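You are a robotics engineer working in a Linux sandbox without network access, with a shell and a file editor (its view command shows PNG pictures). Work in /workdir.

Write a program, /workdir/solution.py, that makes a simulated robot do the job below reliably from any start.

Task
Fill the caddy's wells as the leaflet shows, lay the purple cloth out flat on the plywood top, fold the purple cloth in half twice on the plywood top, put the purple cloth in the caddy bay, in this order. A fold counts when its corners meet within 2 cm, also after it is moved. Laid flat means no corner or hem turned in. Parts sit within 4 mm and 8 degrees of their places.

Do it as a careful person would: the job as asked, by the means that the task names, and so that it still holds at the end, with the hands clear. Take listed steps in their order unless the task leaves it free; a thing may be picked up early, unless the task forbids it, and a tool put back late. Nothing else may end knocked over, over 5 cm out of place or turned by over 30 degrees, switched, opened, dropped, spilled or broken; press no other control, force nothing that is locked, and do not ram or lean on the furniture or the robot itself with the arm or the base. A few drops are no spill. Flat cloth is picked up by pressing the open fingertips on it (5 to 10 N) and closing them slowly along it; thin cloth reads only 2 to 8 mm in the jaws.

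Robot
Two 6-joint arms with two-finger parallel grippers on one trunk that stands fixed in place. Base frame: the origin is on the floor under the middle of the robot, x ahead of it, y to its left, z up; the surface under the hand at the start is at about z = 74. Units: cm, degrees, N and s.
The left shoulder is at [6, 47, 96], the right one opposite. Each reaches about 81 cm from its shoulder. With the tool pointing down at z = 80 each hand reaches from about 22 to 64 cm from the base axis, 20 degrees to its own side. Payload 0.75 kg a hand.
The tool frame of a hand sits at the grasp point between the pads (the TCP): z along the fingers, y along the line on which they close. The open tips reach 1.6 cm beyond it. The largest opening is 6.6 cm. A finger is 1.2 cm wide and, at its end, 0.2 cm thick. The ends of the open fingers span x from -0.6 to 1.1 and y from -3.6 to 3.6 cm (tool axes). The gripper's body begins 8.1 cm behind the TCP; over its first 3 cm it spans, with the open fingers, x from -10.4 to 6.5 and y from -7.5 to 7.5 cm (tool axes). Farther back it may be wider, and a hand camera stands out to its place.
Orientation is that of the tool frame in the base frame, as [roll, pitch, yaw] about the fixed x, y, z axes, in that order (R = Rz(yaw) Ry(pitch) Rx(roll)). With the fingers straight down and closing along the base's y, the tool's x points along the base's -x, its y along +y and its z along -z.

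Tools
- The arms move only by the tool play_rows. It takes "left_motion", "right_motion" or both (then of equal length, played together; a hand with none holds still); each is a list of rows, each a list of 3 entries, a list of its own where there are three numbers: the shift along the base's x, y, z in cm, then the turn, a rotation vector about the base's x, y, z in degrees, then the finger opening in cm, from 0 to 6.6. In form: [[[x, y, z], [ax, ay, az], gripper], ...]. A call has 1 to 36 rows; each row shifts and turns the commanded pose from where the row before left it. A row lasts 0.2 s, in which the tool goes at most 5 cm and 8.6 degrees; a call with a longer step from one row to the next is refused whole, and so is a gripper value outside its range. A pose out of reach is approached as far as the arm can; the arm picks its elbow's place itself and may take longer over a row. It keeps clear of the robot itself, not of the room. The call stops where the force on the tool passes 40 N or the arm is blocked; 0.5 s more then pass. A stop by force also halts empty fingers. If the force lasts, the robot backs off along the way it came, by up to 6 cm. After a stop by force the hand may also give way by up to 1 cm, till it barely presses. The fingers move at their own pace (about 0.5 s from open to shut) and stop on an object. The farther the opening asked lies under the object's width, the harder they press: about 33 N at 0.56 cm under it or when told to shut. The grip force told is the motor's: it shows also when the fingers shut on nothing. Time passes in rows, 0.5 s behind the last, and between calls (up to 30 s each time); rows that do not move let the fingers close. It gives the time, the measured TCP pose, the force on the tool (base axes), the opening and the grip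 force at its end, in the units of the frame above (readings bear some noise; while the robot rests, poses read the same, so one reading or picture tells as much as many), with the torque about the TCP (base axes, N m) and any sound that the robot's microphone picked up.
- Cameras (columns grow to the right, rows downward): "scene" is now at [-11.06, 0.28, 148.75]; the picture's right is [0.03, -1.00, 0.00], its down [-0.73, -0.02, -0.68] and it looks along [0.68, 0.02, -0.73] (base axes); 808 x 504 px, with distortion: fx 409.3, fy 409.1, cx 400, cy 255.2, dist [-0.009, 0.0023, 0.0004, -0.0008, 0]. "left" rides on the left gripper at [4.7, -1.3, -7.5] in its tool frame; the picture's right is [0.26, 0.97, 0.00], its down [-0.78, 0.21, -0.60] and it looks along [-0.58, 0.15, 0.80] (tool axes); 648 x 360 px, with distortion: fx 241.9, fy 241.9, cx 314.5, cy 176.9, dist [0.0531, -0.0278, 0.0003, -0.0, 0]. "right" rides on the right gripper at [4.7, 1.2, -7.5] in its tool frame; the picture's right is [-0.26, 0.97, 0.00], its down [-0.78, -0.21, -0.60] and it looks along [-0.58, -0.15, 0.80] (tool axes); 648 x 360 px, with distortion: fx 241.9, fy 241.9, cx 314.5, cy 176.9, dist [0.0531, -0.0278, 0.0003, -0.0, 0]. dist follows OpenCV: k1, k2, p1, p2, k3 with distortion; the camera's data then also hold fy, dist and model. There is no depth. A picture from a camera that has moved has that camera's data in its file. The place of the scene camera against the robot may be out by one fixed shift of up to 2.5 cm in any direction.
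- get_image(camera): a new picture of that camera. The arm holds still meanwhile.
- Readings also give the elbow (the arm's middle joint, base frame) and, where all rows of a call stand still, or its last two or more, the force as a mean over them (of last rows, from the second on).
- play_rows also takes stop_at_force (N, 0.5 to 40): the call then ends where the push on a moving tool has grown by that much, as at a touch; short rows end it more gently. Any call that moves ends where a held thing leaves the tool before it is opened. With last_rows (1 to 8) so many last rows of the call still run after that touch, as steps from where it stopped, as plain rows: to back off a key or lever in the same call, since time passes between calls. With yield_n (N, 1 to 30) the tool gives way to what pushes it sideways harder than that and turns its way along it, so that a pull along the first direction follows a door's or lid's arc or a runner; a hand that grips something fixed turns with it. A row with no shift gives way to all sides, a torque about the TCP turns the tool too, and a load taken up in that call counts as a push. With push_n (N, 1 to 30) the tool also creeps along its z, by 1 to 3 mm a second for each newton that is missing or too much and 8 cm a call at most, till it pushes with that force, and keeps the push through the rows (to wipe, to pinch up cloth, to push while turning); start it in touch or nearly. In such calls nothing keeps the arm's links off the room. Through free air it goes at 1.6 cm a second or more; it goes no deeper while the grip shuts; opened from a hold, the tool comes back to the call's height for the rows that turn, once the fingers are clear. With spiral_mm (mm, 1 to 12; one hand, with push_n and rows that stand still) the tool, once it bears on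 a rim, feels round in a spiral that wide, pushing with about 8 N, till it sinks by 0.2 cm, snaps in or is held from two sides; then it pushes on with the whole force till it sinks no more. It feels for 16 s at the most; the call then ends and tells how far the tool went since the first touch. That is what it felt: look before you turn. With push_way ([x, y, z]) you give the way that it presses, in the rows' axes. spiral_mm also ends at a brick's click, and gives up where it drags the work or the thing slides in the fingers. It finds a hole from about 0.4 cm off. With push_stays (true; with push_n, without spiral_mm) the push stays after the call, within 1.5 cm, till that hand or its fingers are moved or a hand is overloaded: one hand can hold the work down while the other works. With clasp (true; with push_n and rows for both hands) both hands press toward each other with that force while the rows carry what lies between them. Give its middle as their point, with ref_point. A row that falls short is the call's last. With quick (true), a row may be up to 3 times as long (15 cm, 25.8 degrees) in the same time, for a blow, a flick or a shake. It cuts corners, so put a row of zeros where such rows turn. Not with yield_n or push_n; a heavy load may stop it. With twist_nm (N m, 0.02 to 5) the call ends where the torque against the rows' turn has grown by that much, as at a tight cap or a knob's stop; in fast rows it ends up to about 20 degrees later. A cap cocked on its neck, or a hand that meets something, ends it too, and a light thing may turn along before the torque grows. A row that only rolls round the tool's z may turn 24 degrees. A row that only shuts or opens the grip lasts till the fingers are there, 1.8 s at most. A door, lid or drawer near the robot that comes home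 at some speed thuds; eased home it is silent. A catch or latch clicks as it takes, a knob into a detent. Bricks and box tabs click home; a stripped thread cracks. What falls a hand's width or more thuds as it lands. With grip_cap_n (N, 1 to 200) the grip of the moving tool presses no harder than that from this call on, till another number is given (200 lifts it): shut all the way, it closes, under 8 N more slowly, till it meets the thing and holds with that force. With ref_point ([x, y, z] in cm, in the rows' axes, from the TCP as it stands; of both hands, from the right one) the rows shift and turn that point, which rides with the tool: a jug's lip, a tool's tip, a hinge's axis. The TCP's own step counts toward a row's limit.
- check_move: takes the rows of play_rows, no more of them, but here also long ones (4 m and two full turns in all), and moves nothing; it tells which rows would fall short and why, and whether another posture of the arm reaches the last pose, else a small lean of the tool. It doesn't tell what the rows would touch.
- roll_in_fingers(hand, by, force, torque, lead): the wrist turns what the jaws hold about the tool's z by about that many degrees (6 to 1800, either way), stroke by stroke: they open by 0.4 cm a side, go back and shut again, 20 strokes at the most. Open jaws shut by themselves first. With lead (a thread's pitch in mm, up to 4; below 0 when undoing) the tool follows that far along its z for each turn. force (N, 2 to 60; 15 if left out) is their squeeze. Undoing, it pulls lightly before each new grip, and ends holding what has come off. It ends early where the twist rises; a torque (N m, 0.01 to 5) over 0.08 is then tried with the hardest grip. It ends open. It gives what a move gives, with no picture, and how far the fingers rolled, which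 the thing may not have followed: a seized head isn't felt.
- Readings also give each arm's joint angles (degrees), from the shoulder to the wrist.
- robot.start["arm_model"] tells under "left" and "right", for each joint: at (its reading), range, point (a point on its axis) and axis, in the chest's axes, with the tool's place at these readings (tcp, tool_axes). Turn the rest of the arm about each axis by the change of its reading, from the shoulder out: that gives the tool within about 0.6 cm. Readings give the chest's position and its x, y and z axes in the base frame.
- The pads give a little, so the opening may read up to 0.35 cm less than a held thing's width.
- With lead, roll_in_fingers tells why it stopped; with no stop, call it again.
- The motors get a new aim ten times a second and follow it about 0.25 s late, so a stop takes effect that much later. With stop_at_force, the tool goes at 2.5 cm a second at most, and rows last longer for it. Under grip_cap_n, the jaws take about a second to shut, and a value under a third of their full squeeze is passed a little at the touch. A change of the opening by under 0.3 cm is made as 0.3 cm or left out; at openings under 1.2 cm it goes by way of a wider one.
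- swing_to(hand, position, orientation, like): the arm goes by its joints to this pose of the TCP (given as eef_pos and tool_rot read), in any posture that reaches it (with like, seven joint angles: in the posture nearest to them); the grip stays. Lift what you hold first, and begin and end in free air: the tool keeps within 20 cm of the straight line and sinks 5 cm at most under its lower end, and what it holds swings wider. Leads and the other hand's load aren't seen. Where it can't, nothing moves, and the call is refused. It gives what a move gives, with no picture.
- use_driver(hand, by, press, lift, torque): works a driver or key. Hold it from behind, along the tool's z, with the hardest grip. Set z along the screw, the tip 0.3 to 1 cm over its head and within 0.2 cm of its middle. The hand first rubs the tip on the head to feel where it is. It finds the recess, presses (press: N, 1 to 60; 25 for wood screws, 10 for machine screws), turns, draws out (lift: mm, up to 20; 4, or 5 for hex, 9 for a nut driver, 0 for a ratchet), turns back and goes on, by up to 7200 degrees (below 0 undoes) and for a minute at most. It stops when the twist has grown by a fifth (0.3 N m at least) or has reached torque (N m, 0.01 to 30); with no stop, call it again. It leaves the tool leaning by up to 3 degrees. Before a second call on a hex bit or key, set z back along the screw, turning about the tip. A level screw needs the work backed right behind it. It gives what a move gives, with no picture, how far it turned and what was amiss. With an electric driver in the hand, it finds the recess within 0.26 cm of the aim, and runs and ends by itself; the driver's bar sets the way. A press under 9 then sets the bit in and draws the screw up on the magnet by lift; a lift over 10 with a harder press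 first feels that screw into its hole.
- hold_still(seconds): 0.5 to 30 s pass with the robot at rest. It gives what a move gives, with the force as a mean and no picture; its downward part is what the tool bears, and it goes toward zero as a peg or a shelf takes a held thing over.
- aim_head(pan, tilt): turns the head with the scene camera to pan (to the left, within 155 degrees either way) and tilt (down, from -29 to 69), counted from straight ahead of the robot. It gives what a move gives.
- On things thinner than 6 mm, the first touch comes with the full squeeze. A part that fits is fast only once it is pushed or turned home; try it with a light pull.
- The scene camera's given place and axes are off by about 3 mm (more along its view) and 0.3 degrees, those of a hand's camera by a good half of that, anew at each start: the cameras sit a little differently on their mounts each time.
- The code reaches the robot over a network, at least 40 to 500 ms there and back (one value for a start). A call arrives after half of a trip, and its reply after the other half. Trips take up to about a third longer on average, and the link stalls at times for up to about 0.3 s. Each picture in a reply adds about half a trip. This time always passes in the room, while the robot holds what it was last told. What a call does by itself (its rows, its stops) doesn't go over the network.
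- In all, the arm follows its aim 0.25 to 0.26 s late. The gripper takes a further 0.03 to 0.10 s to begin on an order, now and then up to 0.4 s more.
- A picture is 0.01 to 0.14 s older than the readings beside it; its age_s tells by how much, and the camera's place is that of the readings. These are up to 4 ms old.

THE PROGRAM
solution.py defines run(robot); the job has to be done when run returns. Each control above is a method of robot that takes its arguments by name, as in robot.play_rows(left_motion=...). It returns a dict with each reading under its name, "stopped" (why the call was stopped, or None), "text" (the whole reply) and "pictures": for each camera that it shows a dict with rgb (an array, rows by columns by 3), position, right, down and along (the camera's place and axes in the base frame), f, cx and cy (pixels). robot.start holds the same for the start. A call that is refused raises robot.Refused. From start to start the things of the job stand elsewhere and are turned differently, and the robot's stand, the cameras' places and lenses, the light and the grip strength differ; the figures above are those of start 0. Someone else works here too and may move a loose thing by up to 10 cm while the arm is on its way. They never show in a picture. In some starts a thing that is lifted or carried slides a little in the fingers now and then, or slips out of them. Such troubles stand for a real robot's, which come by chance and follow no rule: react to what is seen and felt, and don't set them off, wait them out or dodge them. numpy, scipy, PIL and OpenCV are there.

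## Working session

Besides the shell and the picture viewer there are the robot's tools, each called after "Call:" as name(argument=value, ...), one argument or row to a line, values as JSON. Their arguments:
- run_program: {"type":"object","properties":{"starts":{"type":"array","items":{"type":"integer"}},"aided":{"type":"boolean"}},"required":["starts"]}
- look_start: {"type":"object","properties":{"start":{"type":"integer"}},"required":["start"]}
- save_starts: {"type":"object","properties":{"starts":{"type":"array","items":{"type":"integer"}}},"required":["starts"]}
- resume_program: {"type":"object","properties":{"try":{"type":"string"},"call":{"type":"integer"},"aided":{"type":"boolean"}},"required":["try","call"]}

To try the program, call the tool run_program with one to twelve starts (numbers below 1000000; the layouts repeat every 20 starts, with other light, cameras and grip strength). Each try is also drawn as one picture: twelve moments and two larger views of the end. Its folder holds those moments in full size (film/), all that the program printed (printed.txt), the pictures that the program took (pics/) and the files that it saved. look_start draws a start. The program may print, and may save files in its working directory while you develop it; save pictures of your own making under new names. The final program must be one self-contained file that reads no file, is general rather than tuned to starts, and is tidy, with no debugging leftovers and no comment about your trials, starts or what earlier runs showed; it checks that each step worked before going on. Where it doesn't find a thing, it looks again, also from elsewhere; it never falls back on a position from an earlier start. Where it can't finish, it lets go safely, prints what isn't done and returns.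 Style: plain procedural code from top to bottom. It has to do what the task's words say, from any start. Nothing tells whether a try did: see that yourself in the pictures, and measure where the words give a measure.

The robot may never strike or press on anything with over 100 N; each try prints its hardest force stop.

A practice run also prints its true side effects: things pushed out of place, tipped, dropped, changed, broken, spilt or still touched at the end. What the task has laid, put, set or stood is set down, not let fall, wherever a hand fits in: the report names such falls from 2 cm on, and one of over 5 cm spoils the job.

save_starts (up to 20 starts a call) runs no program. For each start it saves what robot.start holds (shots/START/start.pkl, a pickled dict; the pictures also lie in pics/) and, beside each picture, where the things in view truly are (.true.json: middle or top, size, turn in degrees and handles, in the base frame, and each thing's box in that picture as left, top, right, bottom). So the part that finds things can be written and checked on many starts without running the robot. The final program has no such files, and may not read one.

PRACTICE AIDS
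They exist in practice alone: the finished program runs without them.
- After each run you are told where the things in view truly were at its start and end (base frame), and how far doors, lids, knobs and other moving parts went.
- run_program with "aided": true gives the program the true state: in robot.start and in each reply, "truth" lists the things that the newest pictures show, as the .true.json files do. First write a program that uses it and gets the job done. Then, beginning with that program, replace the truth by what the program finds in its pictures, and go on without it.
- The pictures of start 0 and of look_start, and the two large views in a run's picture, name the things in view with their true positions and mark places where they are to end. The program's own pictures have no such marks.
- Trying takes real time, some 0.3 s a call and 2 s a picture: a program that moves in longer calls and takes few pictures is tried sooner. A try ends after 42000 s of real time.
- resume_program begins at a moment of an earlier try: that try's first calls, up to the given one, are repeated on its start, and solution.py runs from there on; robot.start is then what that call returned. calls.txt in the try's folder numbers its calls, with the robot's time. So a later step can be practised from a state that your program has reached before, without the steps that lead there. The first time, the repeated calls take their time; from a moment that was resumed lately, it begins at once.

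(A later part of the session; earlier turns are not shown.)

```bash
cd /workdir; for s in 101 115 107; do echo "== $s"; sed -n '/FLAT (/,$p' runs/041_start$s/log.txt | grep -E "FLAPS|GAPS (fold|turned|shoved|bay)|SPOT" | sed -E 's/^\[[^]]*\] //' | cut -c1-210; done
```

```text
== 101
SPOT right [46.76, 6.8] to corners [31.59, 30.68, 14.65, 15.06]
SPOT left [46.79, 33.56] to corners [14.59, 14.08, 32.33, 31.79]
FLAPS gathered 1 left tip [46.9, 33.3, 74.2] hold 0.2 A[-13.0, 1.5, 0.0] B[12.8, 1.0, 0.0] top 75.9
FLAPS gathered 1 right tip [47.1, 7.6, 74.8] hold 0.66 C[12.9, -2.8, 0.0] D[-12.9, -2.6, 0.0] top 75.9
FLAPS tent 1 left tip [46.9, 33.6, 75.7] hold 0.16 A[-13.1, 1.0, 0.0] B[12.8, 0.6, 0.0] top 76.9
FLAPS tent 1 right tip [46.8, 7.2, 75.7] hold 0.2 C[13.2, -2.5, 0.0] D[-12.6, -2.3, 0.1] top 76.9
FLAPS hang 1 left tip [54.6, 34.7, 88.8] hold 0.16 A[0.4, 1.2, 1.1] B[1.3, 0.2, 1.3] top 90.0
FLAPS hang 1 right tip [54.3, 8.0, 88.7] hold 0.2 C[-1.3, -1.9, 0.9] D[-2.5, -1.4, 1.0] top 90.0
FLAPS laid 1 left tip [32.1, 34.6, 74.9] hold 0.16 A[13.0, 1.4, 0.1] B[13.2, 0.7, 0.1] top 76.1
FLAPS laid 1 right tip [31.9, 8.0, 75.1] hold 0.2 C[13.5, -2.2, 0.2] D[13.4, -1.8, 0.0] top 76.1
GAPS fold1 [0.7, 0.4, 29.8, 29.4, 30.1, 29.1] [[45.1, 36.0, 74.2], [45.3, 35.3, 74.3], [45.5, 5.9, 74.3], [45.5, 6.2, 74.1]] top 75.4
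GAPS shoved [0.6, 0.4, 29.7, 29.4, 30.0, 29.1] [[47.5, 67.3, 74.2], [47.7, 66.7, 74.3], [47.2, 37.3, 74.3], [47.1, 37.6, 74.1]] top 75.3
FLAPS open left tip [41.5, 65.7, 74.8] hold 6.04 A[5.9, 1.7, 0.1] B[6.1, 1.1, 0.2] C[5.9, -28.3, 0.2] D[5.8, -28.0, 0.0] top 75.3
FLAPS shut left tip [41.4, 66.1, 74.6] hold 0.23 A[6.0, 0.9, 0.1] B[6.3, 0.2, 0.2] C[6.0, -28.8, 0.2] D[5.9, -28.5, 0.0] top 75.3
FLAPS arc 2 left tip [41.3, 52.5, 85.2] hold 0.23 A[6.0, -0.9, 11.9] B[3.8, -3.2, 8.6] C[6.0, -15.2, 0.2] D[5.9, -14.9, 0.0] top 86.3
FLAPS laid 2 left tip [41.1, 38.6, 75.6] hold 0.23 A[5.8, -1.3, 1.7] B[4.8, 1.0, 0.3] C[6.0, -1.2, 0.1] D[5.9, -0.9, 0.0] top 76.5
GAPS fold2 [2.2, 0.3, 0.4, 2.7, 0.6, 2.4] [[47.2, 37.9, 74.4], [45.9, 39.7, 74.4], [47.2, 37.3, 74.2], [47.1, 37.6, 74.1]] top 76.0
GAPS turned [2.0, 0.3, 0.9, 2.7, 1.1, 2.5] [[46.2, 57.5, 74.4], [45.1, 55.8, 74.4], [47.3, 57.4, 74.2], [47.0, 57.4, 74.1]] top 75.8
GAPS turned [2.0, 0.5, 0.9, 2.8, 1.2, 2.4] [[33.0, 60.9, 74.4], [34.7, 59.8, 74.4], [33.1, 62.1, 74.3], [33.2, 61.7, 74.1]] top 75.7
GAPS shoved [2.1, 0.4, 1.0, 2.7, 1.1, 2.5] [[33.1, 66.9, 74.2], [34.6, 65.5, 74.4], [33.4, 67.9, 73.8], [33.4, 67.6, 73.6]] top 75.7
GAPS shoved [2.0, 0.4, 0.9, 2.6, 1.0, 2.4] [[33.7, 67.7, 74.1], [35.1, 66.3, 74.5], [34.0, 68.4, 73.5], [34.0, 68.0, 73.3]] top 75.6
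FLAPS open left tip [39.1, 65.6, 74.7] hold 6.01 A[-5.4, 2.0, 0.0] B[-4.0, 0.6, 0.4] C[-5.1, 2.7, -0.6] D[-5.1, 2.3, -0.8] top 75.6
FLAPS shut left tip [39.2, 66.8, 74.6] hold 0.39 A[-5.5, 1.4, 0.6] B[-4.0, -0.0, 0.4] C[-5.0, 2.2, 0.1] D[-4.8, 1.9, -0.2] top 75.8
FLAPS hung 3 left tip [42.6, -15.8, 92.0] hold 0.35 A[-5.5, 2.2, 18.0] B[-3.9, 1.3, 16.3] C[-4.1, 3.4, 15.9] D[-3.1, 3.3, 15.2] top 93.6
FLAPS landed 3 left tip [43.1, -10.8, 85.1] hold 0.35 A[-5.2, 2.4, 11.3] B[-3.4, 2.1, 9.8] C[-3.7, 4.0, 10.3] D[-3.6, 3.9, 9.8] top 86.7
FLAPS laid 3 left tip [42.8, -3.8, 75.7] hold 0.39 A[-5.2, 1.8, 1.8] B[-4.2, 1.0, 1.2] C[-4.9, 3.0, 1.7] D[-4.6, 2.8, 0.9] top 77.4
GAPS bay [1.6, 0.3, 1.3, 2.1, 1.5, 1.9] [[37.0, -1.8, 75.3], [38.3, -2.6, 74.9], [37.6, -0.6, 74.6], [37.6, -0.9, 74.5]] top 76.2
== 115
SPOT right [38.49, 0.8] to corners [31.66, 13.61, 14.66, 31.15]
SPOT left [39.81, 28.07] to corners [14.53, 30.98, 32.2, 14.79]
FLAPS gathered 1 left tip [39.8, 27.9, 74.5] hold 0.24 A[12.9, 1.2, 0.0] D[-13.1, 0.9, 0.0] top 75.8
FLAPS gathered 1 right tip [38.4, 1.3, 74.4] hold 0.22 B[11.9, -1.6, 0.0] C[-13.1, -1.8, 0.0] top 75.8
FLAPS tent 1 left tip [39.9, 28.0, 74.9] hold 0.24 A[12.9, 1.0, 0.0] D[-13.2, 0.8, 0.0] top 76.4
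FLAPS tent 1 right tip [38.7, 1.4, 75.3] hold 0.22 B[11.7, -1.6, 0.0] C[-13.2, -1.9, 0.0] top 76.4
FLAPS hang 1 left tip [51.2, 29.0, 89.2] hold 0.24 A[-0.7, 1.1, 1.2] D[-0.9, -1.4, 2.0] top 90.2
FLAPS hang 1 right tip [50.8, 1.6, 87.7] hold 0.22 B[-0.9, -0.2, 1.6] C[-1.1, -0.4, 0.3] top 90.2
FLAPS laid 1 left tip [28.7, 29.2, 75.2] hold 0.24 A[13.1, 0.9, 0.3] D[11.6, -0.7, 0.5] top 76.1
FLAPS laid 1 right tip [29.2, 1.5, 74.5] hold 0.22 B[12.7, -0.7, 0.2] C[13.0, -1.1, 0.1] top 76.1
GAPS fold1 [29.0, 28.0, 2.2, 0.5, 29.4, 27.6] [[41.8, 30.0, 74.3], [42.1, 1.0, 74.3], [42.4, 0.6, 74.2], [40.3, 28.5, 74.7]] top 75.3
GAPS shoved [29.1, 28.0, 2.1, 0.4, 29.4, 27.7] [[42.6, 61.2, 74.3], [41.2, 32.1, 74.3], [41.5, 31.8, 74.2], [41.1, 59.8, 74.7]] top 75.3
FLAPS open left tip [36.5, 60.3, 74.9] hold 6.09 A[6.1, 1.1, 0.2] B[5.4, -28.0, 0.2] C[5.8, -28.3, 0.1] D[4.6, -0.3, 0.6] top 75.3
FLAPS shut left tip [36.5, 61.1, 74.6] hold 0.22 A[6.3, 0.4, 0.2] B[5.5, -28.8, 0.2] C[5.8, -29.1, 0.1] D[4.7, -1.0, 0.5] top 75.3
FLAPS arc 2 left tip [36.2, 47.0, 85.6] hold 0.22 A[6.2, -1.1, 11.1] B[5.4, -14.7, 0.2] C[5.7, -15.0, 0.1] D[4.6, -1.0, 10.0] top 86.4
FLAPS laid 2 left tip [35.8, 32.9, 75.6] hold 0.22 A[6.2, -1.1, 0.5] B[5.6, -0.8, 0.2] C[5.7, -1.0, 0.0] D[4.8, 0.4, 0.6] top 76.4
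GAPS fold2 [0.7, 1.8, 2.1, 0.2, 0.8, 1.6] [[42.0, 31.7, 74.7], [41.5, 31.9, 74.3], [41.5, 31.8, 74.1], [40.6, 33.2, 74.7]] top 76.4
GAPS turned [0.8, 1.9, 2.3, 0.2, 0.8, 1.7] [[41.6, 52.3, 74.7], [41.4, 51.7, 74.2], [41.6, 51.7, 74.1], [40.1, 50.6, 74.6]] top 76.3
GAPS turned [0.7, 2.0, 2.3, 0.2, 0.9, 1.9] [[26.2, 55.8, 74.7], [26.7, 55.7, 74.2], [26.8, 55.9, 74.1], [27.9, 54.3, 74.6]] top 76.3
GAPS shoved [0.7, 2.0, 2.3, 0.2, 0.8, 1.9] [[27.5, 61.7, 74.7], [27.9, 61.5, 74.2], [28.0, 61.7, 74.1], [29.0, 60.0, 74.6]] top 76.3
GAPS shoved [0.8, 2.1, 2.2, 0.3, 0.9, 1.9] [[27.4, 62.5, 74.4], [27.8, 62.2, 73.8], [27.9, 62.4, 73.6], [28.8, 60.8, 74.6]] top 76.2
FLAPS open left tip [33.6, 60.5, 75.1] hold 5.96 A[-6.2, 2.0, 0.3] B[-5.8, 1.8, -0.3] C[-5.7, 2.0, -0.5] D[-4.8, 0.4, 0.5] top 76.2
FLAPS shut left tip [33.7, 61.1, 74.8] hold 0.41 A[-6.1, 1.6, 0.7] B[-5.7, 1.4, 0.0] C[-5.6, 1.7, -0.2] D[-4.7, -0.1, 0.5] top 76.2
FLAPS hung 3 left tip [28.8, -21.9, 92.3] hold 0.41 A[-5.4, 3.1, 18.4] B[-3.4, 3.6, 16.9] C[-3.4, 4.2, 17.0] D[-4.2, 1.2, 17.3] top 93.9
FLAPS landed 3 left tip [29.1, -17.0, 85.2] hold 0.41 A[-5.5, 2.7, 11.9] B[-3.2, 4.0, 10.7] C[-3.2, 4.4, 10.9] D[-4.2, 1.4, 10.4] top 87.1
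FLAPS laid 3 left tip [29.1, -10.0, 76.2] hold 0.41 A[-5.3, 2.9, 1.8] B[-4.5, 3.0, 1.2] C[-4.5, 3.3, 1.2] D[-4.3, 0.7, 1.3] top 77.8
GAPS bay [0.7, 3.1, 2.8, 0.5, 1.1, 2.9] [[23.3, -7.0, 75.0], [23.7, -6.8, 74.5], [24.1, -6.5, 74.5], [24.5, -9.5, 75.0]] top 76.7
== 107
SPOT right [33.47, 9.7] to corners [31.55, 14.74, 14.5, 31.1]
SPOT left [32.98, 36.75] to corners [14.13, 31.55, 32.32, 14.52]
FLAPS gathered 1 left tip [33.3, 36.6, 74.4] hold 0.64 A[-12.6, 1.8, 0.0] D[13.2, 0.9, 0.0] top 76.3
FLAPS gathered 1 right tip [33.5, 10.6, 74.6] hold 0.2 B[-12.8, -1.5, 0.2] C[12.9, -2.9, 0.4] top 76.3
FLAPS tent 1 left tip [33.0, 36.6, 75.5] hold 0.16 A[-12.4, 0.9, 0.0] D[13.1, 0.8, 0.0] top 76.6
FLAPS tent 1 right tip [33.6, 9.6, 75.0] hold 0.2 B[-13.1, -0.7, 0.2] C[13.0, -1.8, 0.4] top 76.6
FLAPS hang 1 left tip [51.6, 37.8, 89.1] hold 0.16 A[0.0, 0.6, 1.6] D[0.0, 0.8, 1.9] top 90.3
FLAPS hang 1 right tip [51.1, 11.1, 88.1] hold 0.2 B[-2.8, 0.1, 1.3] C[1.2, -1.9, 1.2] top 90.3
FLAPS laid 1 left tip [28.9, 38.1, 74.9] hold 0.16 A[12.7, 1.0, 0.0] D[13.3, 0.7, 0.0] top 76.5
FLAPS laid 1 right tip [28.8, 11.2, 75.1] hold 0.2 B[12.2, -1.3, 0.4] C[13.1, -1.8, 2.4] top 76.5
GAPS fold1 [29.0, 29.4, 0.7, 2.3, 29.7, 28.7] [[41.6, 39.0, 74.1], [41.1, 10.0, 74.4], [42.0, 9.4, 76.4], [42.2, 38.7, 74.1]] top 76.4
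GAPS shoved [29.1, 29.4, 0.6, 2.3, 29.7, 28.7] [[42.6, 70.7, 74.1], [40.4, 41.7, 74.4], [41.3, 41.1, 76.4], [43.1, 70.3, 74.0]] top 76.4
GAPS shoved [29.1, 29.4, 0.7, 2.1, 29.7, 28.8] [[42.6, 71.3, 73.6], [40.8, 42.3, 74.5], [41.6, 41.7, 76.4], [43.1, 71.0, 73.9]] top 76.4
FLAPS open left tip [36.7, 68.5, 74.7] hold 6.04 A[5.7, 3.1, -0.5] B[5.4, -26.0, 0.4] C[6.3, -26.5, 2.3] D[6.3, 2.8, -0.2] top 76.4
FLAPS shut left tip [36.8, 69.6, 74.7] hold 0.24 A[5.8, 2.1, 0.4] B[5.4, -27.0, 0.4] C[6.3, -27.6, 2.3] D[6.3, 1.8, 0.1] top 76.4
FLAPS arc 2 left tip [36.1, 56.3, 85.0] hold 0.24 A[5.2, -2.0, 12.3] B[5.4, -13.7, 0.4] C[6.3, -14.3, 2.3] D[6.0, -2.1, 11.8] top 86.8
FLAPS laid 2 left tip [35.3, 42.7, 75.7] hold 0.24 A[5.2, -2.3, 1.2] B[6.2, -0.6, 0.0] C[6.5, -1.2, 0.8] D[6.0, -2.1, 1.1] top 77.1
GAPS fold2 [1.9, 1.0, 0.8, 0.8, 1.5, 1.6] [[40.7, 40.2, 74.6], [41.5, 41.8, 74.1], [41.8, 41.2, 74.5], [41.5, 40.3, 74.6]] top 76.0
GAPS turned [1.6, 0.8, 0.7, 0.7, 1.2, 1.4] [[41.4, 61.0, 74.6], [39.9, 61.4, 74.1], [40.4, 61.7, 74.4], [41.2, 61.7, 74.6]] top 76.0
GAPS turned [1.6, 0.8, 0.6, 0.7, 1.2, 1.4] [[27.0, 65.6, 74.6], [26.7, 64.1, 74.1], [26.4, 64.6, 74.4], [26.4, 65.4, 74.6]] top 76.1
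GAPS shoved [1.7, 0.8, 0.6, 0.7, 1.2, 1.5] [[28.9, 71.0, 74.6], [28.4, 69.5, 74.1], [28.2, 70.1, 74.4], [28.3, 70.9, 74.6]] top 76.0
FLAPS open left tip [33.6, 68.3, 74.7] hold 6.0 A[-4.7, 2.7, 0.5] B[-5.2, 1.2, 0.0] C[-5.4, 1.8, 0.3] D[-5.3, 2.6, 0.5] top 76.0
FLAPS shut left tip [33.8, 69.7, 74.8] hold 0.4 A[-4.6, 1.8, 1.1] B[-5.1, 0.3, -0.4] C[-5.4, 0.9, 0.7] D[-5.2, 1.8, 1.1] top 76.0
FLAPS hung 3 left tip [27.7, -12.6, 92.5] hold 0.36 A[-5.0, 1.2, 20.3] B[-2.6, 4.1, 17.1] C[-4.3, 3.7, 18.5] D[-5.2, 1.5, 20.3] top 94.5
FLAPS landed 3 left tip [27.9, -7.4, 85.4] hold 0.36 A[-4.9, 1.1, 13.1] B[-3.5, 3.6, 10.2] C[-4.6, 3.3, 11.3] D[-5.3, 1.2, 13.1] top 87.4
FLAPS laid 3 left tip [28.0, -0.5, 76.1] hold 0.36 A[-4.7, 2.3, 2.4] B[-4.6, 2.1, 0.4] C[-5.3, 2.4, 1.7] D[-5.2, 2.5, 2.2] top 77.6
GAPS bay [0.7, 0.4, 0.5, 0.5, 0.7, 0.8] [[22.9, 2.1, 75.1], [22.7, 1.7, 74.5], [22.4, 2.1, 74.6], [22.4, 2.3, 75.0]] top 76.2
```

```bash
cd /workdir && cat src/ORDER && wc -l src/*.py && cat mk.sh && cat exp_k6.py && ls
```

```text
base camera colours caddy items room partsee motion calib grasp fill clothsee touch flatten fold packet main
   189 src/base.py
   159 src/caddy.py
    76 src/calib.py
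   139 src/camera.py
   140 src/clothsee.py
    47 src/colours.py
   146 src/dev.py
   366 src/fill.py
   386 src/flatten.py
    96 src/fold.py
   103 src/grasp.py
   119 src/items.py
    73 src/main.py
   283 src/motion.py
   239 src/packet.py
   191 src/partsee.py
   152 src/room.py
   160 src/touch.py
  3064 total
#!/bin/sh
# mk.sh exp.py : dev build
cd /workdir
cat $(for m in $(cat src/ORDER); do echo src/$m.py; done) src/dev.py "$@" > solution.py && python3 -m py_compile solution.py && wc -l solution.py


DEV_LIMIT = 1250


def _variant(job):
    note('LAYOUT', _layout(job))
    return dict(skip=False)
__pycache__
capt.py
cv.py
dev0.py
exp_c1.py
exp_c2.py
exp_c3.py
exp_c4.py
exp_c5.py
exp_cal.py
exp_common.py
exp_common2.py
exp_common3.py
exp_common4.py
exp_common5.py
exp_f1.py
exp_f2.py
exp_f3.py
exp_f4.py
exp_f5.py
exp_f6.py
exp_f7.py
exp_f8.py
exp_fine.py
exp_g1.py
exp_g2.py
exp_i1.py
exp_k1.py
exp_k2.py
exp_k3.py
exp_k4.py
exp_k5.py
exp_k6.py
exp_k7.py
exp_m1.py
exp_p1.py
exp_q0.py
exp_q1.py
exp_q2.py
exp_q3.py
exp_scoop.py
fake.py
fake2.py
fake3.py
fake4.py
fake5.py
fv.py
jobat.py
jobs.py
kv.py
lib0.py
mk.sh
mkres.py
mont.py
pics
pm.py
pp.py
pv.py
runlib.py
runs
rv.py
sc.py
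shots
sm.py
solution.py
src
start0
t1.py
t10.py
t11.py
t12.py
t13.py
t14.py
t15.py
t16.py
t17.py
t18.py
t19.py
t2.py
t20.py
t21.py
t22.py
t23.py
t24.py
t25.py
t26.py
t27.py
t28.py
t29.py
t3.py
t30.py
t31.py
t32.py
t33.py
t34.py
t35.py
t36.py
t37.py
t38.py
t39.py
t4.py
t40.py
t41.py
t42.py
t43.py
t44.py
t45.py
t46.py
t47.py
t48.py
t49.py
t5.py
t50.py
t51.py
t52.py
t53.py
t54.py
t55.py
t56.py
t57.py
t58.py
t6.py
t60.py
t61.py
t62.py
t63.py
t64.py
t7.py
t70.py
t71.py
t72.py
t73.py
t74.py
t75.py
t76.py
t8.py
t80.py
t9.py
tcal.py
tmp
tv.py
txt.py
```

```bash
cd /workdir && cat src/base.py src/fill.py
```

```text
import functools
import math

import cv2
import numpy as np
from scipy import ndimage
from scipy.optimize import least_squares
from scipy.spatial.transform import Rotation

# ---------------------------------------------------------------- geometry

TOOL_DOWN = np.diag([-1.0, 1.0, -1.0])
MIRROR = np.diag([1.0, -1.0, 1.0])
UP = np.array([0.0, 0.0, 1.0])


def rot_x(deg):
    c, s = math.cos(math.radians(deg)), math.sin(math.radians(deg))
    return np.array([[1, 0, 0], [0, c, -s], [0, s, c]])


def rot_y(deg):
    c, s = math.cos(math.radians(deg)), math.sin(math.radians(deg))
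    return np.array([[c, 0, s], [0, 1, 0], [-s, 0, c]])


def rot_z(deg):
    c, s = math.cos(math.radians(deg)), math.sin(math.radians(deg))
    return np.array([[c, -s, 0], [s, c, 0], [0, 0, 1]])


def rot_vec(deg):
    """Rotation matrix of a rotation vector given in degrees."""
    return cv2.Rodrigues(np.radians(np.asarray(deg, float)))[0]


def vec_rot(matrix):
    """Rotation vector, in degrees, of a rotation matrix."""
    return Rotation.from_matrix(matrix).as_rotvec(degrees=True)


def tool_rot(azimuth, tilt=0.0):
    """Tool orientation: fingers down, leaning by tilt toward azimuth, closing across it."""
    return rot_z(azimuth) @ rot_y(-tilt) @ TOOL_DOWN


def wrap(deg, period=360.0):
    return (deg + period / 2) % period - period / 2


def heading(vector):
    return math.degrees(math.atan2(vector[1], vector[0]))


def direction(deg):
    return np.array([math.cos(math.radians(deg)), math.sin(math.radians(deg))])


def unit(vector):
    vector = np.asarray(vector, float)
    return vector / max(np.linalg.norm(vector), 1e-9)


def at_height(xy, z):
    return np.array([xy[0], xy[1], z], float)


def turned(points, deg):
    return np.asarray(points, float) @ rot_z(deg)[:2, :2].T


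def box_corners(middle, yaw, size):
    return middle + turned(np.array([[1, 1], [-1, 1], [-1, -1], [1, -1]]) * np.asarray(size) / 2, yaw)


def lattice(*ranges):
    """All combinations of the given coordinates, one point to a row."""
    return np.stack(np.meshgrid(*ranges, indexing="ij"), -1).reshape(-1, len(ranges)).astype(float)


def box_distance(points, low, high):
    """Signed distance from points to the box between two corners."""
    gaps = np.maximum(np.subtract(low, points), np.subtract(points, high))
    return np.linalg.norm(np.maximum(gaps, 0), axis=-1) + np.minimum(gaps.max(-1), 0)


# -------------------------------------------------------------- kinematics

SHOULDER = {"left": np.array([6.0, 47.0, 96.0]), "right": np.array([6.0, -47.0, 96.0])}
UPPER_ARM, FOREARM, HAND_LENGTH, ELBOW_OFFSET = 30.594, 30.0, 20.0, 11.31
JOINT_LOW = np.array([-100.0, -70.0, 33.0, -115.0, 14.0, -168.0])
JOINT_HIGH = np.array([100.0, 66.0, 165.0, 115.0, 120.0, 168.0])
TOOL_IN_WRIST = np.array([[0.0, 0.0, 1.0], [0.0, 1.0, 0.0], [-1.0, 0.0, 0.0]])


def arm_points(hand, q):
    """Elbow, wrist, TCP and tool orientation for the six joint angles."""
    waist = rot_z(q[0])
    elbow = waist @ rot_y(q[1] + ELBOW_OFFSET)[:, 2] * UPPER_ARM
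    forearm = waist @ rot_y(q[1] + q[2] - 90)
    wrist = elbow + forearm[:, 0] * FOREARM
    rot = forearm @ rot_x(q[3]) @ rot_y(q[4]) @ rot_x(q[5]) @ TOOL_IN_WRIST
    points = np.array([elbow, wrist, wrist + rot[:, 2] * HAND_LENGTH])
    if hand == "left":
        points, rot = points @ MIRROR, MIRROR @ rot @ MIRROR
    return points + SHOULDER[hand], rot


def forward(hand, q):
    points, rot = arm_points(hand, q)
    return points[2], rot


def inverse(hand, pos, rot):
    """Joint angles of the elbow-up, wrist-bent-down posture; out of reach, the arm comes out straight."""
    wrist = pos - rot[:, 2] * HAND_LENGTH - SHOULDER[hand]
    if hand == "left":
        wrist, rot = MIRROR @ wrist, MIRROR @ rot @ MIRROR
    reach = math.sqrt(wrist @ wrist)
    waist = heading(wrist)
    rise = math.degrees(math.asin(wrist[2] / reach))
    reach = min(max(reach, 2.0), UPPER_ARM + FOREARM - 1e-6)
    at_shoulder = math.degrees(math.acos((UPPER_ARM ** 2 + reach ** 2 - FOREARM ** 2) / (2 * UPPER_ARM * reach)))
    at_wrist = math.degrees(math.acos((FOREARM ** 2 + reach ** 2 - UPPER_ARM ** 2) / (2 * FOREARM * reach)))
    shoulder = 90 - rise - at_shoulder - ELBOW_OFFSET
    dip = at_wrist - rise
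    m = (rot_z(waist) @ rot_y(dip)).T @ rot @ TOOL_IN_WRIST.T
    return np.array([waist, shoulder, dip + 90 - shoulder,
                     math.degrees(math.atan2(m[1, 0], -m[2, 0])),
                     math.degrees(math.acos(min(1.0, max(-1.0, m[0, 0])))),
                     math.degrees(math.atan2(m[0, 1], m[0, 2]))])


def reading(reply, hand):
    """TCP position and orientation as the motors read them."""
    rot = Rotation.from_euler("xyz", reply[hand + "_tool_rot"], degrees=True).as_matrix()
    return np.array(reply[hand + "_eef_pos"], float), rot


def joint_margin(q):
    """Degrees left to the nearest bound of the joints' comfortable range."""
    return float(min(np.min(q - JOINT_LOW), np.min(JOINT_HIGH - q)))


# An arm's errors: six joint zeros, shift and lean of its foot, three link lengths, shift and turn of its camera.
ERROR_SPREAD = np.array([0.9, 0.5, 0.5, 2.5, 2.5, 2.5, 1.5, 1.5, 0.5, 0.35, 0.35,
                         0.15, 0.15, 0.12, 0.1, 0.1, 0.1, 0.15, 0.15, 0.15])


def true_pose(hand, errors, q):
    """Where the tool truly is when the motors read the joint angles q."""
    (elbow, wrist, tcp), rot = arm_points(hand, q + errors[:6])
    foot = SHOULDER[hand]
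    tcp = tcp + errors[11] * (elbow - foot) / UPPER_ARM + errors[12] * (wrist - elbow) / FOREARM + errors[13] * rot[:, 2]
    lean = rot_x(errors[9]) @ rot_y(errors[10])
    return foot + lean @ (tcp - foot) + errors[6:9], lean @ rot


def joints_for(hand, errors, pos, rot):
    """The joint readings at which the tool truly has this pose."""
    lean = rot_x(errors[9]) @ rot_y(errors[10])
    rot = lean.T @ rot
    pos = SHOULDER[hand] + lean.T @ (pos - errors[6:9] - SHOULDER[hand]) - errors[13] * rot[:, 2]
    (elbow, wrist, _), _ = arm_points(hand, inverse(hand, pos, rot))
    pos = pos - errors[11] * (elbow - SHOULDER[hand]) / UPPER_ARM - errors[12] * (wrist - elbow) / FOREARM
    return inverse(hand, pos, rot) - errors[:6]


def true_camera(hand, errors, q, mount):
    """True place and axes of the hand's camera."""
    pos, rot = true_pose(hand, errors, q)
    return pos + rot @ (mount[0] + errors[14:17]), mount[1] @ (rot @ rot_vec(errors[17:20])).T


def fit_errors(hand, errors, mount, sightings):
    """The arm's errors that best explain where its camera was found to be."""
    def misses(values):
        parts = [values / ERROR_SPREAD]
        for q, pos, axes, weight in sightings:
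            cam_pos, cam_axes = true_camera(hand, values, q, mount)
            turn = np.degrees(cv2.Rodrigues(cam_axes.T @ axes)[0].ravel())
            parts.append(weight @ np.r_[cam_pos - pos, turn])
        return np.concatenate(parts)

    for _ in range(3):
        now = misses(errors)
        slopes = np.stack([(misses(errors + 1e-4 * e) - now) / 1e-4 for e in np.eye(len(errors))], 1)
        errors = errors - np.linalg.lstsq(slopes, now, rcond=None)[0]
    return errors, np.linalg.norm(misses(errors)[len(errors):].reshape(-1, 6), axis=1)


# -------------------------------------------------------- filling the wells

LEAFLET_STEPS = (("tin", "blue", "green"), ("red", "teal"), ("white", "orange"))
SURVEY_VIEWS = (((30.0, -22.0, 106.0), -20), ((30.0, -55.0, 106.0), 25))
PART_GRIP, WELL_DEPTH = 32, CADDY_HEIGHT - BAY_FLOOR
NUDGES = np.array([(0, 0), (0, 0), (0.22, 0), (-0.22, 0), (0, 0.2), (0, -0.2)])


def survey(job):
    """Look over the top with the right hand and the head, and find the caddy and all parts that are not seated."""
    cams = []
    for pos, azimuth in SURVEY_VIEWS:
        cross_to(job, "right", (np.array(pos), tool_rot(azimuth, 4)), FULL_OPEN, rest=1)
        cams.append(hand_look(job, "right"))
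    cams.append(scene_look(job))
    track_caddy(job, cams[-1])
    search_parts(job, cams, [name for name in PARTS if name not in job["seated"]])
    for name, pose in list(job["loose"].items()):
        if np.linalg.norm((pose[0] - well_pose(job, name)[0])[:2]) < 2.5 and not check_well(job, name):
            job["loose"][name] = pose
    note("survey", {name: part_error(job, name, *pose) for name, pose in job["loose"].items()})  # DEV


def with_parts_hidden(job, cam, caddy, load=None):
    """The camera with what the parts cover marked as hidden, if the caddy stands there."""
    hidden = cam["hidden"].copy() if "hidden" in cam else np.zeros(cam["rgb"].shape[:2], np.uint8)
    held = {load[0]: load_pose(job, load)} if load else {}
    for name, pose in (part_poses(dict(job, caddy=caddy)) | held).items():
        blot_part(hidden, cam, name, *pose, 4 if "hand" in cam else 1)
    return dict(cam, hidden=hidden)


def track_caddy(job, cam):
    """Follow the caddy in a scene picture, wherever it has been pushed to. Gives whether it was seen."""
    def fit_from(caddy):
        return fit_caddy(with_parts_hidden(job, cam, caddy), caddy, [1e-3] * 6 + [1, 1, 3], (3, 2, 2))

    _, caddy, _, count, share = fit_from(job["caddy"])
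    if share < 0.7 or count < 80:
        starts = (job["caddy"], nudged_caddy(cam, job["caddy"], 2.4, 1.3), search_caddy(cam, job["table"]))
        _, caddy, _, count, share = max(map(fit_from, starts), key=lambda fit: fit[3] * fit[4])
    note("track caddy", caddy["pos"] - job["caddy"]["pos"], caddy["yaw"], count, share)
    seen = count >= 80 and share > 0.55
    if seen and (np.linalg.norm(caddy["pos"] - job["caddy"]["pos"]) > 0.5 or abs(caddy["yaw"] - job["caddy"]["yaw"]) > 1.5):
        job["caddy"] = caddy
    return seen


def sight_caddy(job, cam, load=None):
    """Follow the caddy in a hand's picture. Gives the camera as it stands against the caddy, or None if that isn't seen."""
    def fit_from(caddy):
        return fit_caddy(with_parts_hidden(job, cam, caddy, load), caddy, [0.15] * 2 + [0.25] + [0.35] * 3 + [0.4, 0.4, 1.0])

    starts = (job["caddy"], nudged_caddy(with_parts_hidden(job, cam, job["caddy"], load), job["caddy"], 1.4, 2.2))
    fits = [fit_from(start) for start in starts]
    fitted, caddy, _, count, share = fits[int(fits[1][3] * fits[1][4] > 1.15 * fits[0][3] * fits[0][4])]
    note("sight", [(f[3], round(f[4], 2)) for f in fits], "caddy moved", caddy["pos"] - job["caddy"]["pos"], caddy["yaw"], "cam", fitted["pos"] - cam["pos"])
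    if count < 35 or share < 0.55:
        return None
    job["caddy"] = caddy
    return fitted


def in_view(cam, name, pos, rot):
    """Whether most of a part at this pose would show in the picture."""
    corners = pos + np.vstack([piece_corners(piece) for piece in PARTS[name]]) @ rot.T
    return np.mean(visible(cam, project(cam, corners)) & ((corners - cam["pos"]) @ cam["axes"][2] > 4)) > 0.85


def neighbours_in_place(job, cam, name):
    """Check the loose parts round this one against the picture; False if one of them is not where it was."""
    for other, pose in list(job["loose"].items()):
        near = other != name and np.linalg.norm(pose[0] - job["loose"][name][0]) < 16
        if near and in_view(behind_others(job, cam, other, pose[0]), other, *pose):
            found = refine_part(job, cam, other, *pose, 1.2)
            if found is None and colour_shares(colour_classes(cam), cam, other, *pose)[1] < 0.5:
                return False
            job["loose"][other] = found or pose
    return True


def look_down_at(job, pos, tilts):
    """The right hand's picture of a part that stands at pos, taken from over all parts at the first of these tilts that is in reach."""
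    tools = [tool_rot(heading(pos - SHOULDER["right"]) + swing, tilt) for tilt in tilts for swing in (0, -25, 25)]
    views = [viewing_pose(job, "right", pos + 5 * UP, distance, tool) for distance in (21, 24) for tool in tools]
    cross_to(job, "right", max(views, key=lambda view: min(0, joint_margin(joints_at(job, "right", *view)))
                               + min(0, view[0][2] - job["table"] - CARRY_HEIGHT - 2) + min(0, view[0][0] - 24)), FULL_OPEN, rest=1)
    return hand_look(job, "right")


def checked_plan(job, name):
    """A plan for the part, or None; if the hand is to come too low to see how the part is turned, it looks from above first."""
    plan, pose = plan_transfer(job, name), job["loose"][name]
    if plan and part_symmetry(name) and grasp_pose(pose, plan["grasp"])[1][2, 2] > -0.75:
        pose = refine_part(job, look_down_at(job, pose[0], (10, 20, 30)), name, *pose, 1.8)
        if pose is None:
            return None
        job["loose"][name] = pose
        plan = plan_transfer(job, name)
    return plan


def approach_part(job, name):
    """Plan a grasp and bring the open hand just short of it, checking the part's place on the way. Gives the plan."""
    for _ in range(3):
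        plan = checked_plan(job, name)
        if plan is None:
            return None
        before = job["loose"][name]
        tool = grasp_pose(before, plan["grasp"])
        hover = hover_distance(job, tool, tool[0][2] - 1.6)
        cross_to(job, "right", backed(tool, hover), FULL_OPEN, rest=1)
        cam = hand_look(job, "right")
        pose = refine_part(job, cam, name, *before, 1.8)
        if pose is None or not neighbours_in_place(job, cam, name):
            return None
        job["loose"][name] = pose
        if np.linalg.norm(pose[0] - before[0]) < 1.0 and np.linalg.norm(vec_rot(pose[1] @ before[1].T)) < 10:
            break
    plan["width"] = grasp_width(name, plan["grasp"][0], plan["grasp"][2])
    opening = min(plan["width"] + 2 * PICK_SLACK, FULL_OPEN)
    tool = grasp_pose(pose, plan["grasp"])
    short = next((d for d in np.arange(1.0, hover, 0.5)
                  if part_distance(name, *pose, backed(tool, d)[0] + tool[1] @ TIP) > 0.8), hover)
    for _ in range(3):
        arrive(job, {"right": backed(tool, short)}, 0.3, 2, grips={"right": opening}, step=3.0)
        pose = refine_part(job, hand_look(job, "right"), name, *pose, 0.7)
        if pose is None:
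            withdraw(job, "right", [backed(tool, hover)])
            return None
        job["loose"][name] = pose
        tool = grasp_pose(pose, plan["grasp"])
        if np.linalg.norm((tool_pose(job, "right")[0] - backed(tool, short)[0]) @ tool[1][:, :2]) < 0.35:
            break
    note("approached", name, part_error(job, name, *pose))  # DEV
    return plan


def take_part(job, name, plan):
    """Close the fingers on the part and lift it. Gives the load: the part's name and its pose in the tool's axes."""
    pose = job["loose"][name]
    tool = grasp_pose(pose, plan["grasp"])
    stopped = move(job, "right", [tool], step=1.3, rest=2)
    pos, rot = tool_pose(job, "right")
    note("at grasp", (pos - tool[0]) @ tool[1], job["right"]["force"])
    if not stopped and np.linalg.norm(pos - tool[0]) > 0.35:
        resync(job, ["right"], 0.7)
        move(job, "right", [tool], rest=2)
        pos, rot = tool_pose(job, "right")
        note("at grasp", (pos - tool[0]) @ tool[1], job["right"]["force"])
    if not stopped and np.linalg.norm(pos - tool[0]) < 0.9:
        set_grip(job, "right", 0.0, 2, grip_cap_n=PART_GRIP)
        note("closed", job["right"]["opening"], plan["width"])
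        if -0.6 < job["right"]["opening"] - plan["width"] < 0.35:
            held = grasp_pose((np.zeros(3), np.eye(3)), plan["grasp"])
            load = (name, -held[1].T @ held[0] + (tool[0] - pos) @ rot * [1, 0, 1], held[1].T)
            del job["loose"][name]
            withdraw(job, "right", [raised(tool, 3), raised(tool, CARRY_HEIGHT)], step=3.0)
            return load
        set_grip(job, "right", min(plan["width"] + 2 * PICK_SLACK, FULL_OPEN))
    withdraw(job, "right", [backed(tool, hover_distance(job, tool, tool[0][2] - 1.6))])
    return None


def carrying_pose(load, pose):
    """The tool's pose at which the load has this pose."""
    rot = pose[1] @ load[2].T
    return pose[0] - rot @ load[1], rot


def load_pose(job, load):
    pos, rot = tool_pose(job, "right")
    return pos + rot @ load[1], rot @ load[2]


def measure_load(job, cam, load, knocked=False):
    """The load's pose in the fingers. It is taken to have slid, or swung after a knock, only where the picture clearly says so."""
    name, foot, axes = load
    pos, rot = tool_pose(job, "right")
    ahead = unit(np.cross([0, 1, 0], axes[:, 2]))
    frame = np.stack([ahead, np.cross(axes[:, 2], ahead), axes[:, 2]], 1)
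    own = dict(cam, pos=((cam["pos"] - pos) @ rot - foot) @ frame, axes=cam["axes"] @ rot @ frame)
    pivot = float((PAD - foot) @ axes[:, 2])
    spin = 3.0 if part_symmetry(name) and pivot > PARTS[name][0][2] and axes[2, 2] < -0.9 else 0.3

    def fit_from(slide, swing, doubt):
        spread = [0.13 * doubt, 0.1, 0.18 * doubt, 0.2, 5.0 if swing else 0.25, spin]
        return fit_part(own, name, np.zeros(3), frame.T @ axes, spread, (7, 4, 3, 2), pivot, [0, 0, slide, 0, swing, 0])

    fit = fit_from(0, 0, 1)
    if fit[3] < 0.75:
        other = max((fit_from(slide, swing, 2.5) for slide in (-1.3, -0.9, -0.5, 0, 0.5) for swing in (0, -12, -5, 5, 12)[:1 + 4 * knocked]),
                    key=lambda found: found[3] - 0.006 * np.linalg.norm(vec_rot(found[1] @ axes.T @ frame)))
        note("load slipped?", fit[2:], other[2:], other[0], vec_rot(other[1] @ axes.T @ frame))
        fit = other if other[3] > max(fit[3] + 0.16, 0.6) and other[2] > fit[2] else fit
    note("load", name, fit[0], vec_rot(fit[1] @ axes.T @ frame), fit[2:], part_error(job, name, pos + rot @ (foot + frame @ fit[0]), rot @ frame @ fit[1]))
    return (name, foot + frame @ fit[0], frame @ fit[1]) if fit[2] >= 20 and fit[3] > 0.45 else load


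def blended(old, new, apart):
    """The mean of two sightings of a pose, or the new one if they are too far apart to be of the same."""
    if np.linalg.norm((new[0] - old[0])[:2]) > apart or abs(new[0][2] - old[0][2]) > 2 * apart:
        return new
    return (old[0] + new[0]) / 2, rot_vec(vec_rot(new[1] @ old[1].T) / 2) @ old[1]


def still_held(job, plan):
    return abs(job["right"]["opening"] - plan["width"]) < 0.7


def well_in_view(job, cam, load, plan):
    """The pose that the load is to have in its well, as the arm has to aim for it; None if the caddy isn't seen."""
    fitted = sight_caddy(job, cam, load)
    if fitted is None:
        return None
    pos, rot = well_pose(job, load[0])
    turn = cam["axes"].T @ fitted["axes"]
    rim = cam["pos"] + turn @ (pos + WELL_DEPTH * UP - fitted["pos"])
    return rim - WELL_DEPTH * UP, rot_z(heading(turn @ rot[:, 0]) + plan["turn"])


def carry_to(job, load, goal):
    """Carry the load high up to where the camera has goal in view."""
    above = raised(carrying_pose(load, goal), CARRY_HEIGHT + job["table"] - goal[0][2])
    back = above[1][:, 2] * [1, 1, 0] / above[1][2, 2] * CARRY_HEIGHT
    views = [(above[0] + share * back, above[1]) for share in (1.0, 0.7, 0.4, 0.0)]
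    cross_to(job, "right", max(views, key=lambda view: min(0, joint_margin(joints_at(job, "right", *view)))), load=load, rest=2)
    resync(job, ["right"])


def sink(job, poses):
    """Lower the hand through these poses. Gives by how much it has stayed above the last."""
    move(job, "right", poses, step=0.7, rest=2)
    return tool_pose(job, "right")[0][2] - poses[-1][0][2]


def insert_part(job, load, plan, goal):
    """Bring the load over its well, line it up by the camera and lower it in, feeling round for the well if it is stopped.

    Gives whether it is in, and the load."""
    def tool_at(height):
        return carrying_pose(load, (goal[0] + aside + height * UP, goal[1]))

    across = unit(carrying_pose(load, goal)[1][:, 1] * [1, 1, 0])
    inward = unit((SHOULDER["right"] - goal[0]) * [1, 1, 0])
    aside, misses = 0.05 * inward, 0
    way = [tool_at(CARRY_HEIGHT - BAY_FLOOR)]
    for _ in range(len(NUDGES) + 3):
        entry = tool_at(WELL_DEPTH + 1.0)
        move(job, "right", way + [run_up(job, "right", entry, raised(entry, -2))], step=3.0)
        move(job, "right", [entry], step=1.1, rest=2)
        if not still_held(job, plan):
            break
        cam = hand_look(job, "right")
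        resync(job, ["right"])
        load = (load[0], *blended(load[1:], measure_load(job, cam, load, misses > 0)[1:], 0.15))
        goal = blended(goal, well_in_view(job, cam, load, plan) or goal, 0.25)
        pos, rot = load_pose(job, load)
        miss, skew = pos - goal[0] - aside - WELL_DEPTH * UP, vec_rot(rot @ goal[1].T)
        note("entry", miss, skew, "true", well_error(job, load[0]))
        way = []
        if np.linalg.norm(miss[:2]) > 0.35 or miss[2] < 0.45 or np.linalg.norm(skew[:3 if part_symmetry(load[0]) else 2]) > 2:
            continue
        above = sink(job, [tool_at(WELL_DEPTH + 0.35), tool_at(WELL_DEPTH - 0.75)])
        note("in by 0.8?", above, job["right"]["force"], "true", well_error(job, load[0]))
        if 0.2 < above < 0.5:
            above = sink(job, [tool_at(WELL_DEPTH - 1.3)]) - 0.2
            note("in by 1.3?", above, job["right"]["force"], "true", well_error(job, load[0]))
        if above < 0.45 and still_held(job, plan):
            above = sink(job, [tool_at(0.1)])
            note("down?", above, job["right"]["force"], "true", well_error(job, load[0]))
            if above < 0.7:
                return True, load
        way, misses = [tool_at(WELL_DEPTH + 1.6)], misses + 1
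        if misses == len(NUDGES):
            break
        aside = 0.05 * inward + NUDGES[misses] @ np.array([np.cross(UP, across), across])
    withdraw(job, "right", [tool_at(CARRY_HEIGHT - BAY_FLOOR)])
    return False, load


def set_down(job, load, goal):
    """Set the load down on the top or in the bay."""
    tool = carrying_pose(load, goal)
    move(job, "right", [raised(tool, CARRY_HEIGHT + job["table"] - goal[0][2]), raised(tool, 2.0)], step=3.0, rest=2)
    resync(job, ["right"])
    sink(job, [raised(carrying_pose(measure_load(job, hand_look(job, "right"), load), goal), -0.25)])


def release_part(job, plan):
    """Open the fingers a little and draw back along them."""
    set_grip(job, "right", min(plan["width"] + 2 * PLACE_SLACK, FULL_OPEN))
    tool = aimed_pose(job, "right")
    hover = hover_distance(job, tool, tool[0][2] - 1.6)
    withdraw(job, "right", [backed(tool, 0.3 * hover), backed(tool, hover)])


def is_seated(job, cam, name):
    """Whether the picture shows the part upright and down in its well."""
    fitted = sight_caddy(job, cam) or cam
    pos, rot = well_pose(job, name)
    cam = behind_others(job, dict(cam, pos=fitted["pos"], axes=fitted["axes"]), name, pos)
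    count, share = fit_part(cam, name, pos, rot, [0.15, 0.15, 0.25, 1, 1, 1], (5, 3, 2), 1.5, above=pos[2] + WELL_DEPTH + 0.4)[2:]
    note("seated?", name, count, share, "true", well_error(job, name))
    return count >= 15 and share > 0.62


def check_well(job, name):
    """Look at a part's well from close by, and count the part as seated if it is."""
    job["loose"].pop(name, None)
    job["seated"].add(name)
    if not is_seated(job, look_down_at(job, well_pose(job, name)[0], (25, 35, 45)), name):
        job["seated"].discard(name)
    return name in job["seated"]


def transfer_part(job, name):
    """One go at a part: into its well, or to the bay for a better grasp. False if things were not as expected."""
    plan = approach_part(job, name)
    origin = job["loose"].get(name)
    load = plan and take_part(job, name, plan)
    if not load:
        return False
    goal = None
    for _ in range(2 if plan["spot"] is None else 0):
        pos, rot = well_pose(job, name)
        carry_to(job, load, (pos, rot @ rot_z(plan["turn"])))
        if not still_held(job, plan):
            break
        cam = hand_look(job, "right")
        load = measure_load(job, cam, load)
        goal = well_in_view(job, cam, load, plan)
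        if goal is None and track_caddy(job, scene_look(job)) and np.linalg.norm(well_pose(job, name)[0] - pos) < 0.5:
            goal = (pos, rot @ rot_z(plan["turn"]))
        if goal:
            break
    inserted, load = insert_part(job, load, plan, goal) if goal else (False, load)
    if inserted:
        job["seated"].add(name)
        release_part(job, plan)
        return is_seated(job, hand_look(job, "right"), name) or check_well(job, name)
    goal = origin if plan["spot"] is None else (plan["spot"], rot_z(plan["turn"]))
    if still_held(job, plan):
        carry_to(job, load, goal)
    if not still_held(job, plan):
        set_grip(job, "right", FULL_OPEN)
        return False
    set_down(job, measure_load(job, hand_look(job, "right"), load, plan["spot"] is None), goal)
    release_part(job, plan)
    job["loose"][name] = goal
    return True


def fill_wells(job):
    """Put the parts into their wells in the leaflet's order."""
    survey(job)
    for name in [name for step in LEAFLET_STEPS for name in step]:
        for _ in range(5):
            if name in job["seated"]:
                break
            if job["time"] > DEV_LIMIT: return False  # DEV
            if name not in job["loose"] or not transfer_part(job, name):
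                survey(job)
    return len(job["seated"]) == len(PARTS)
```

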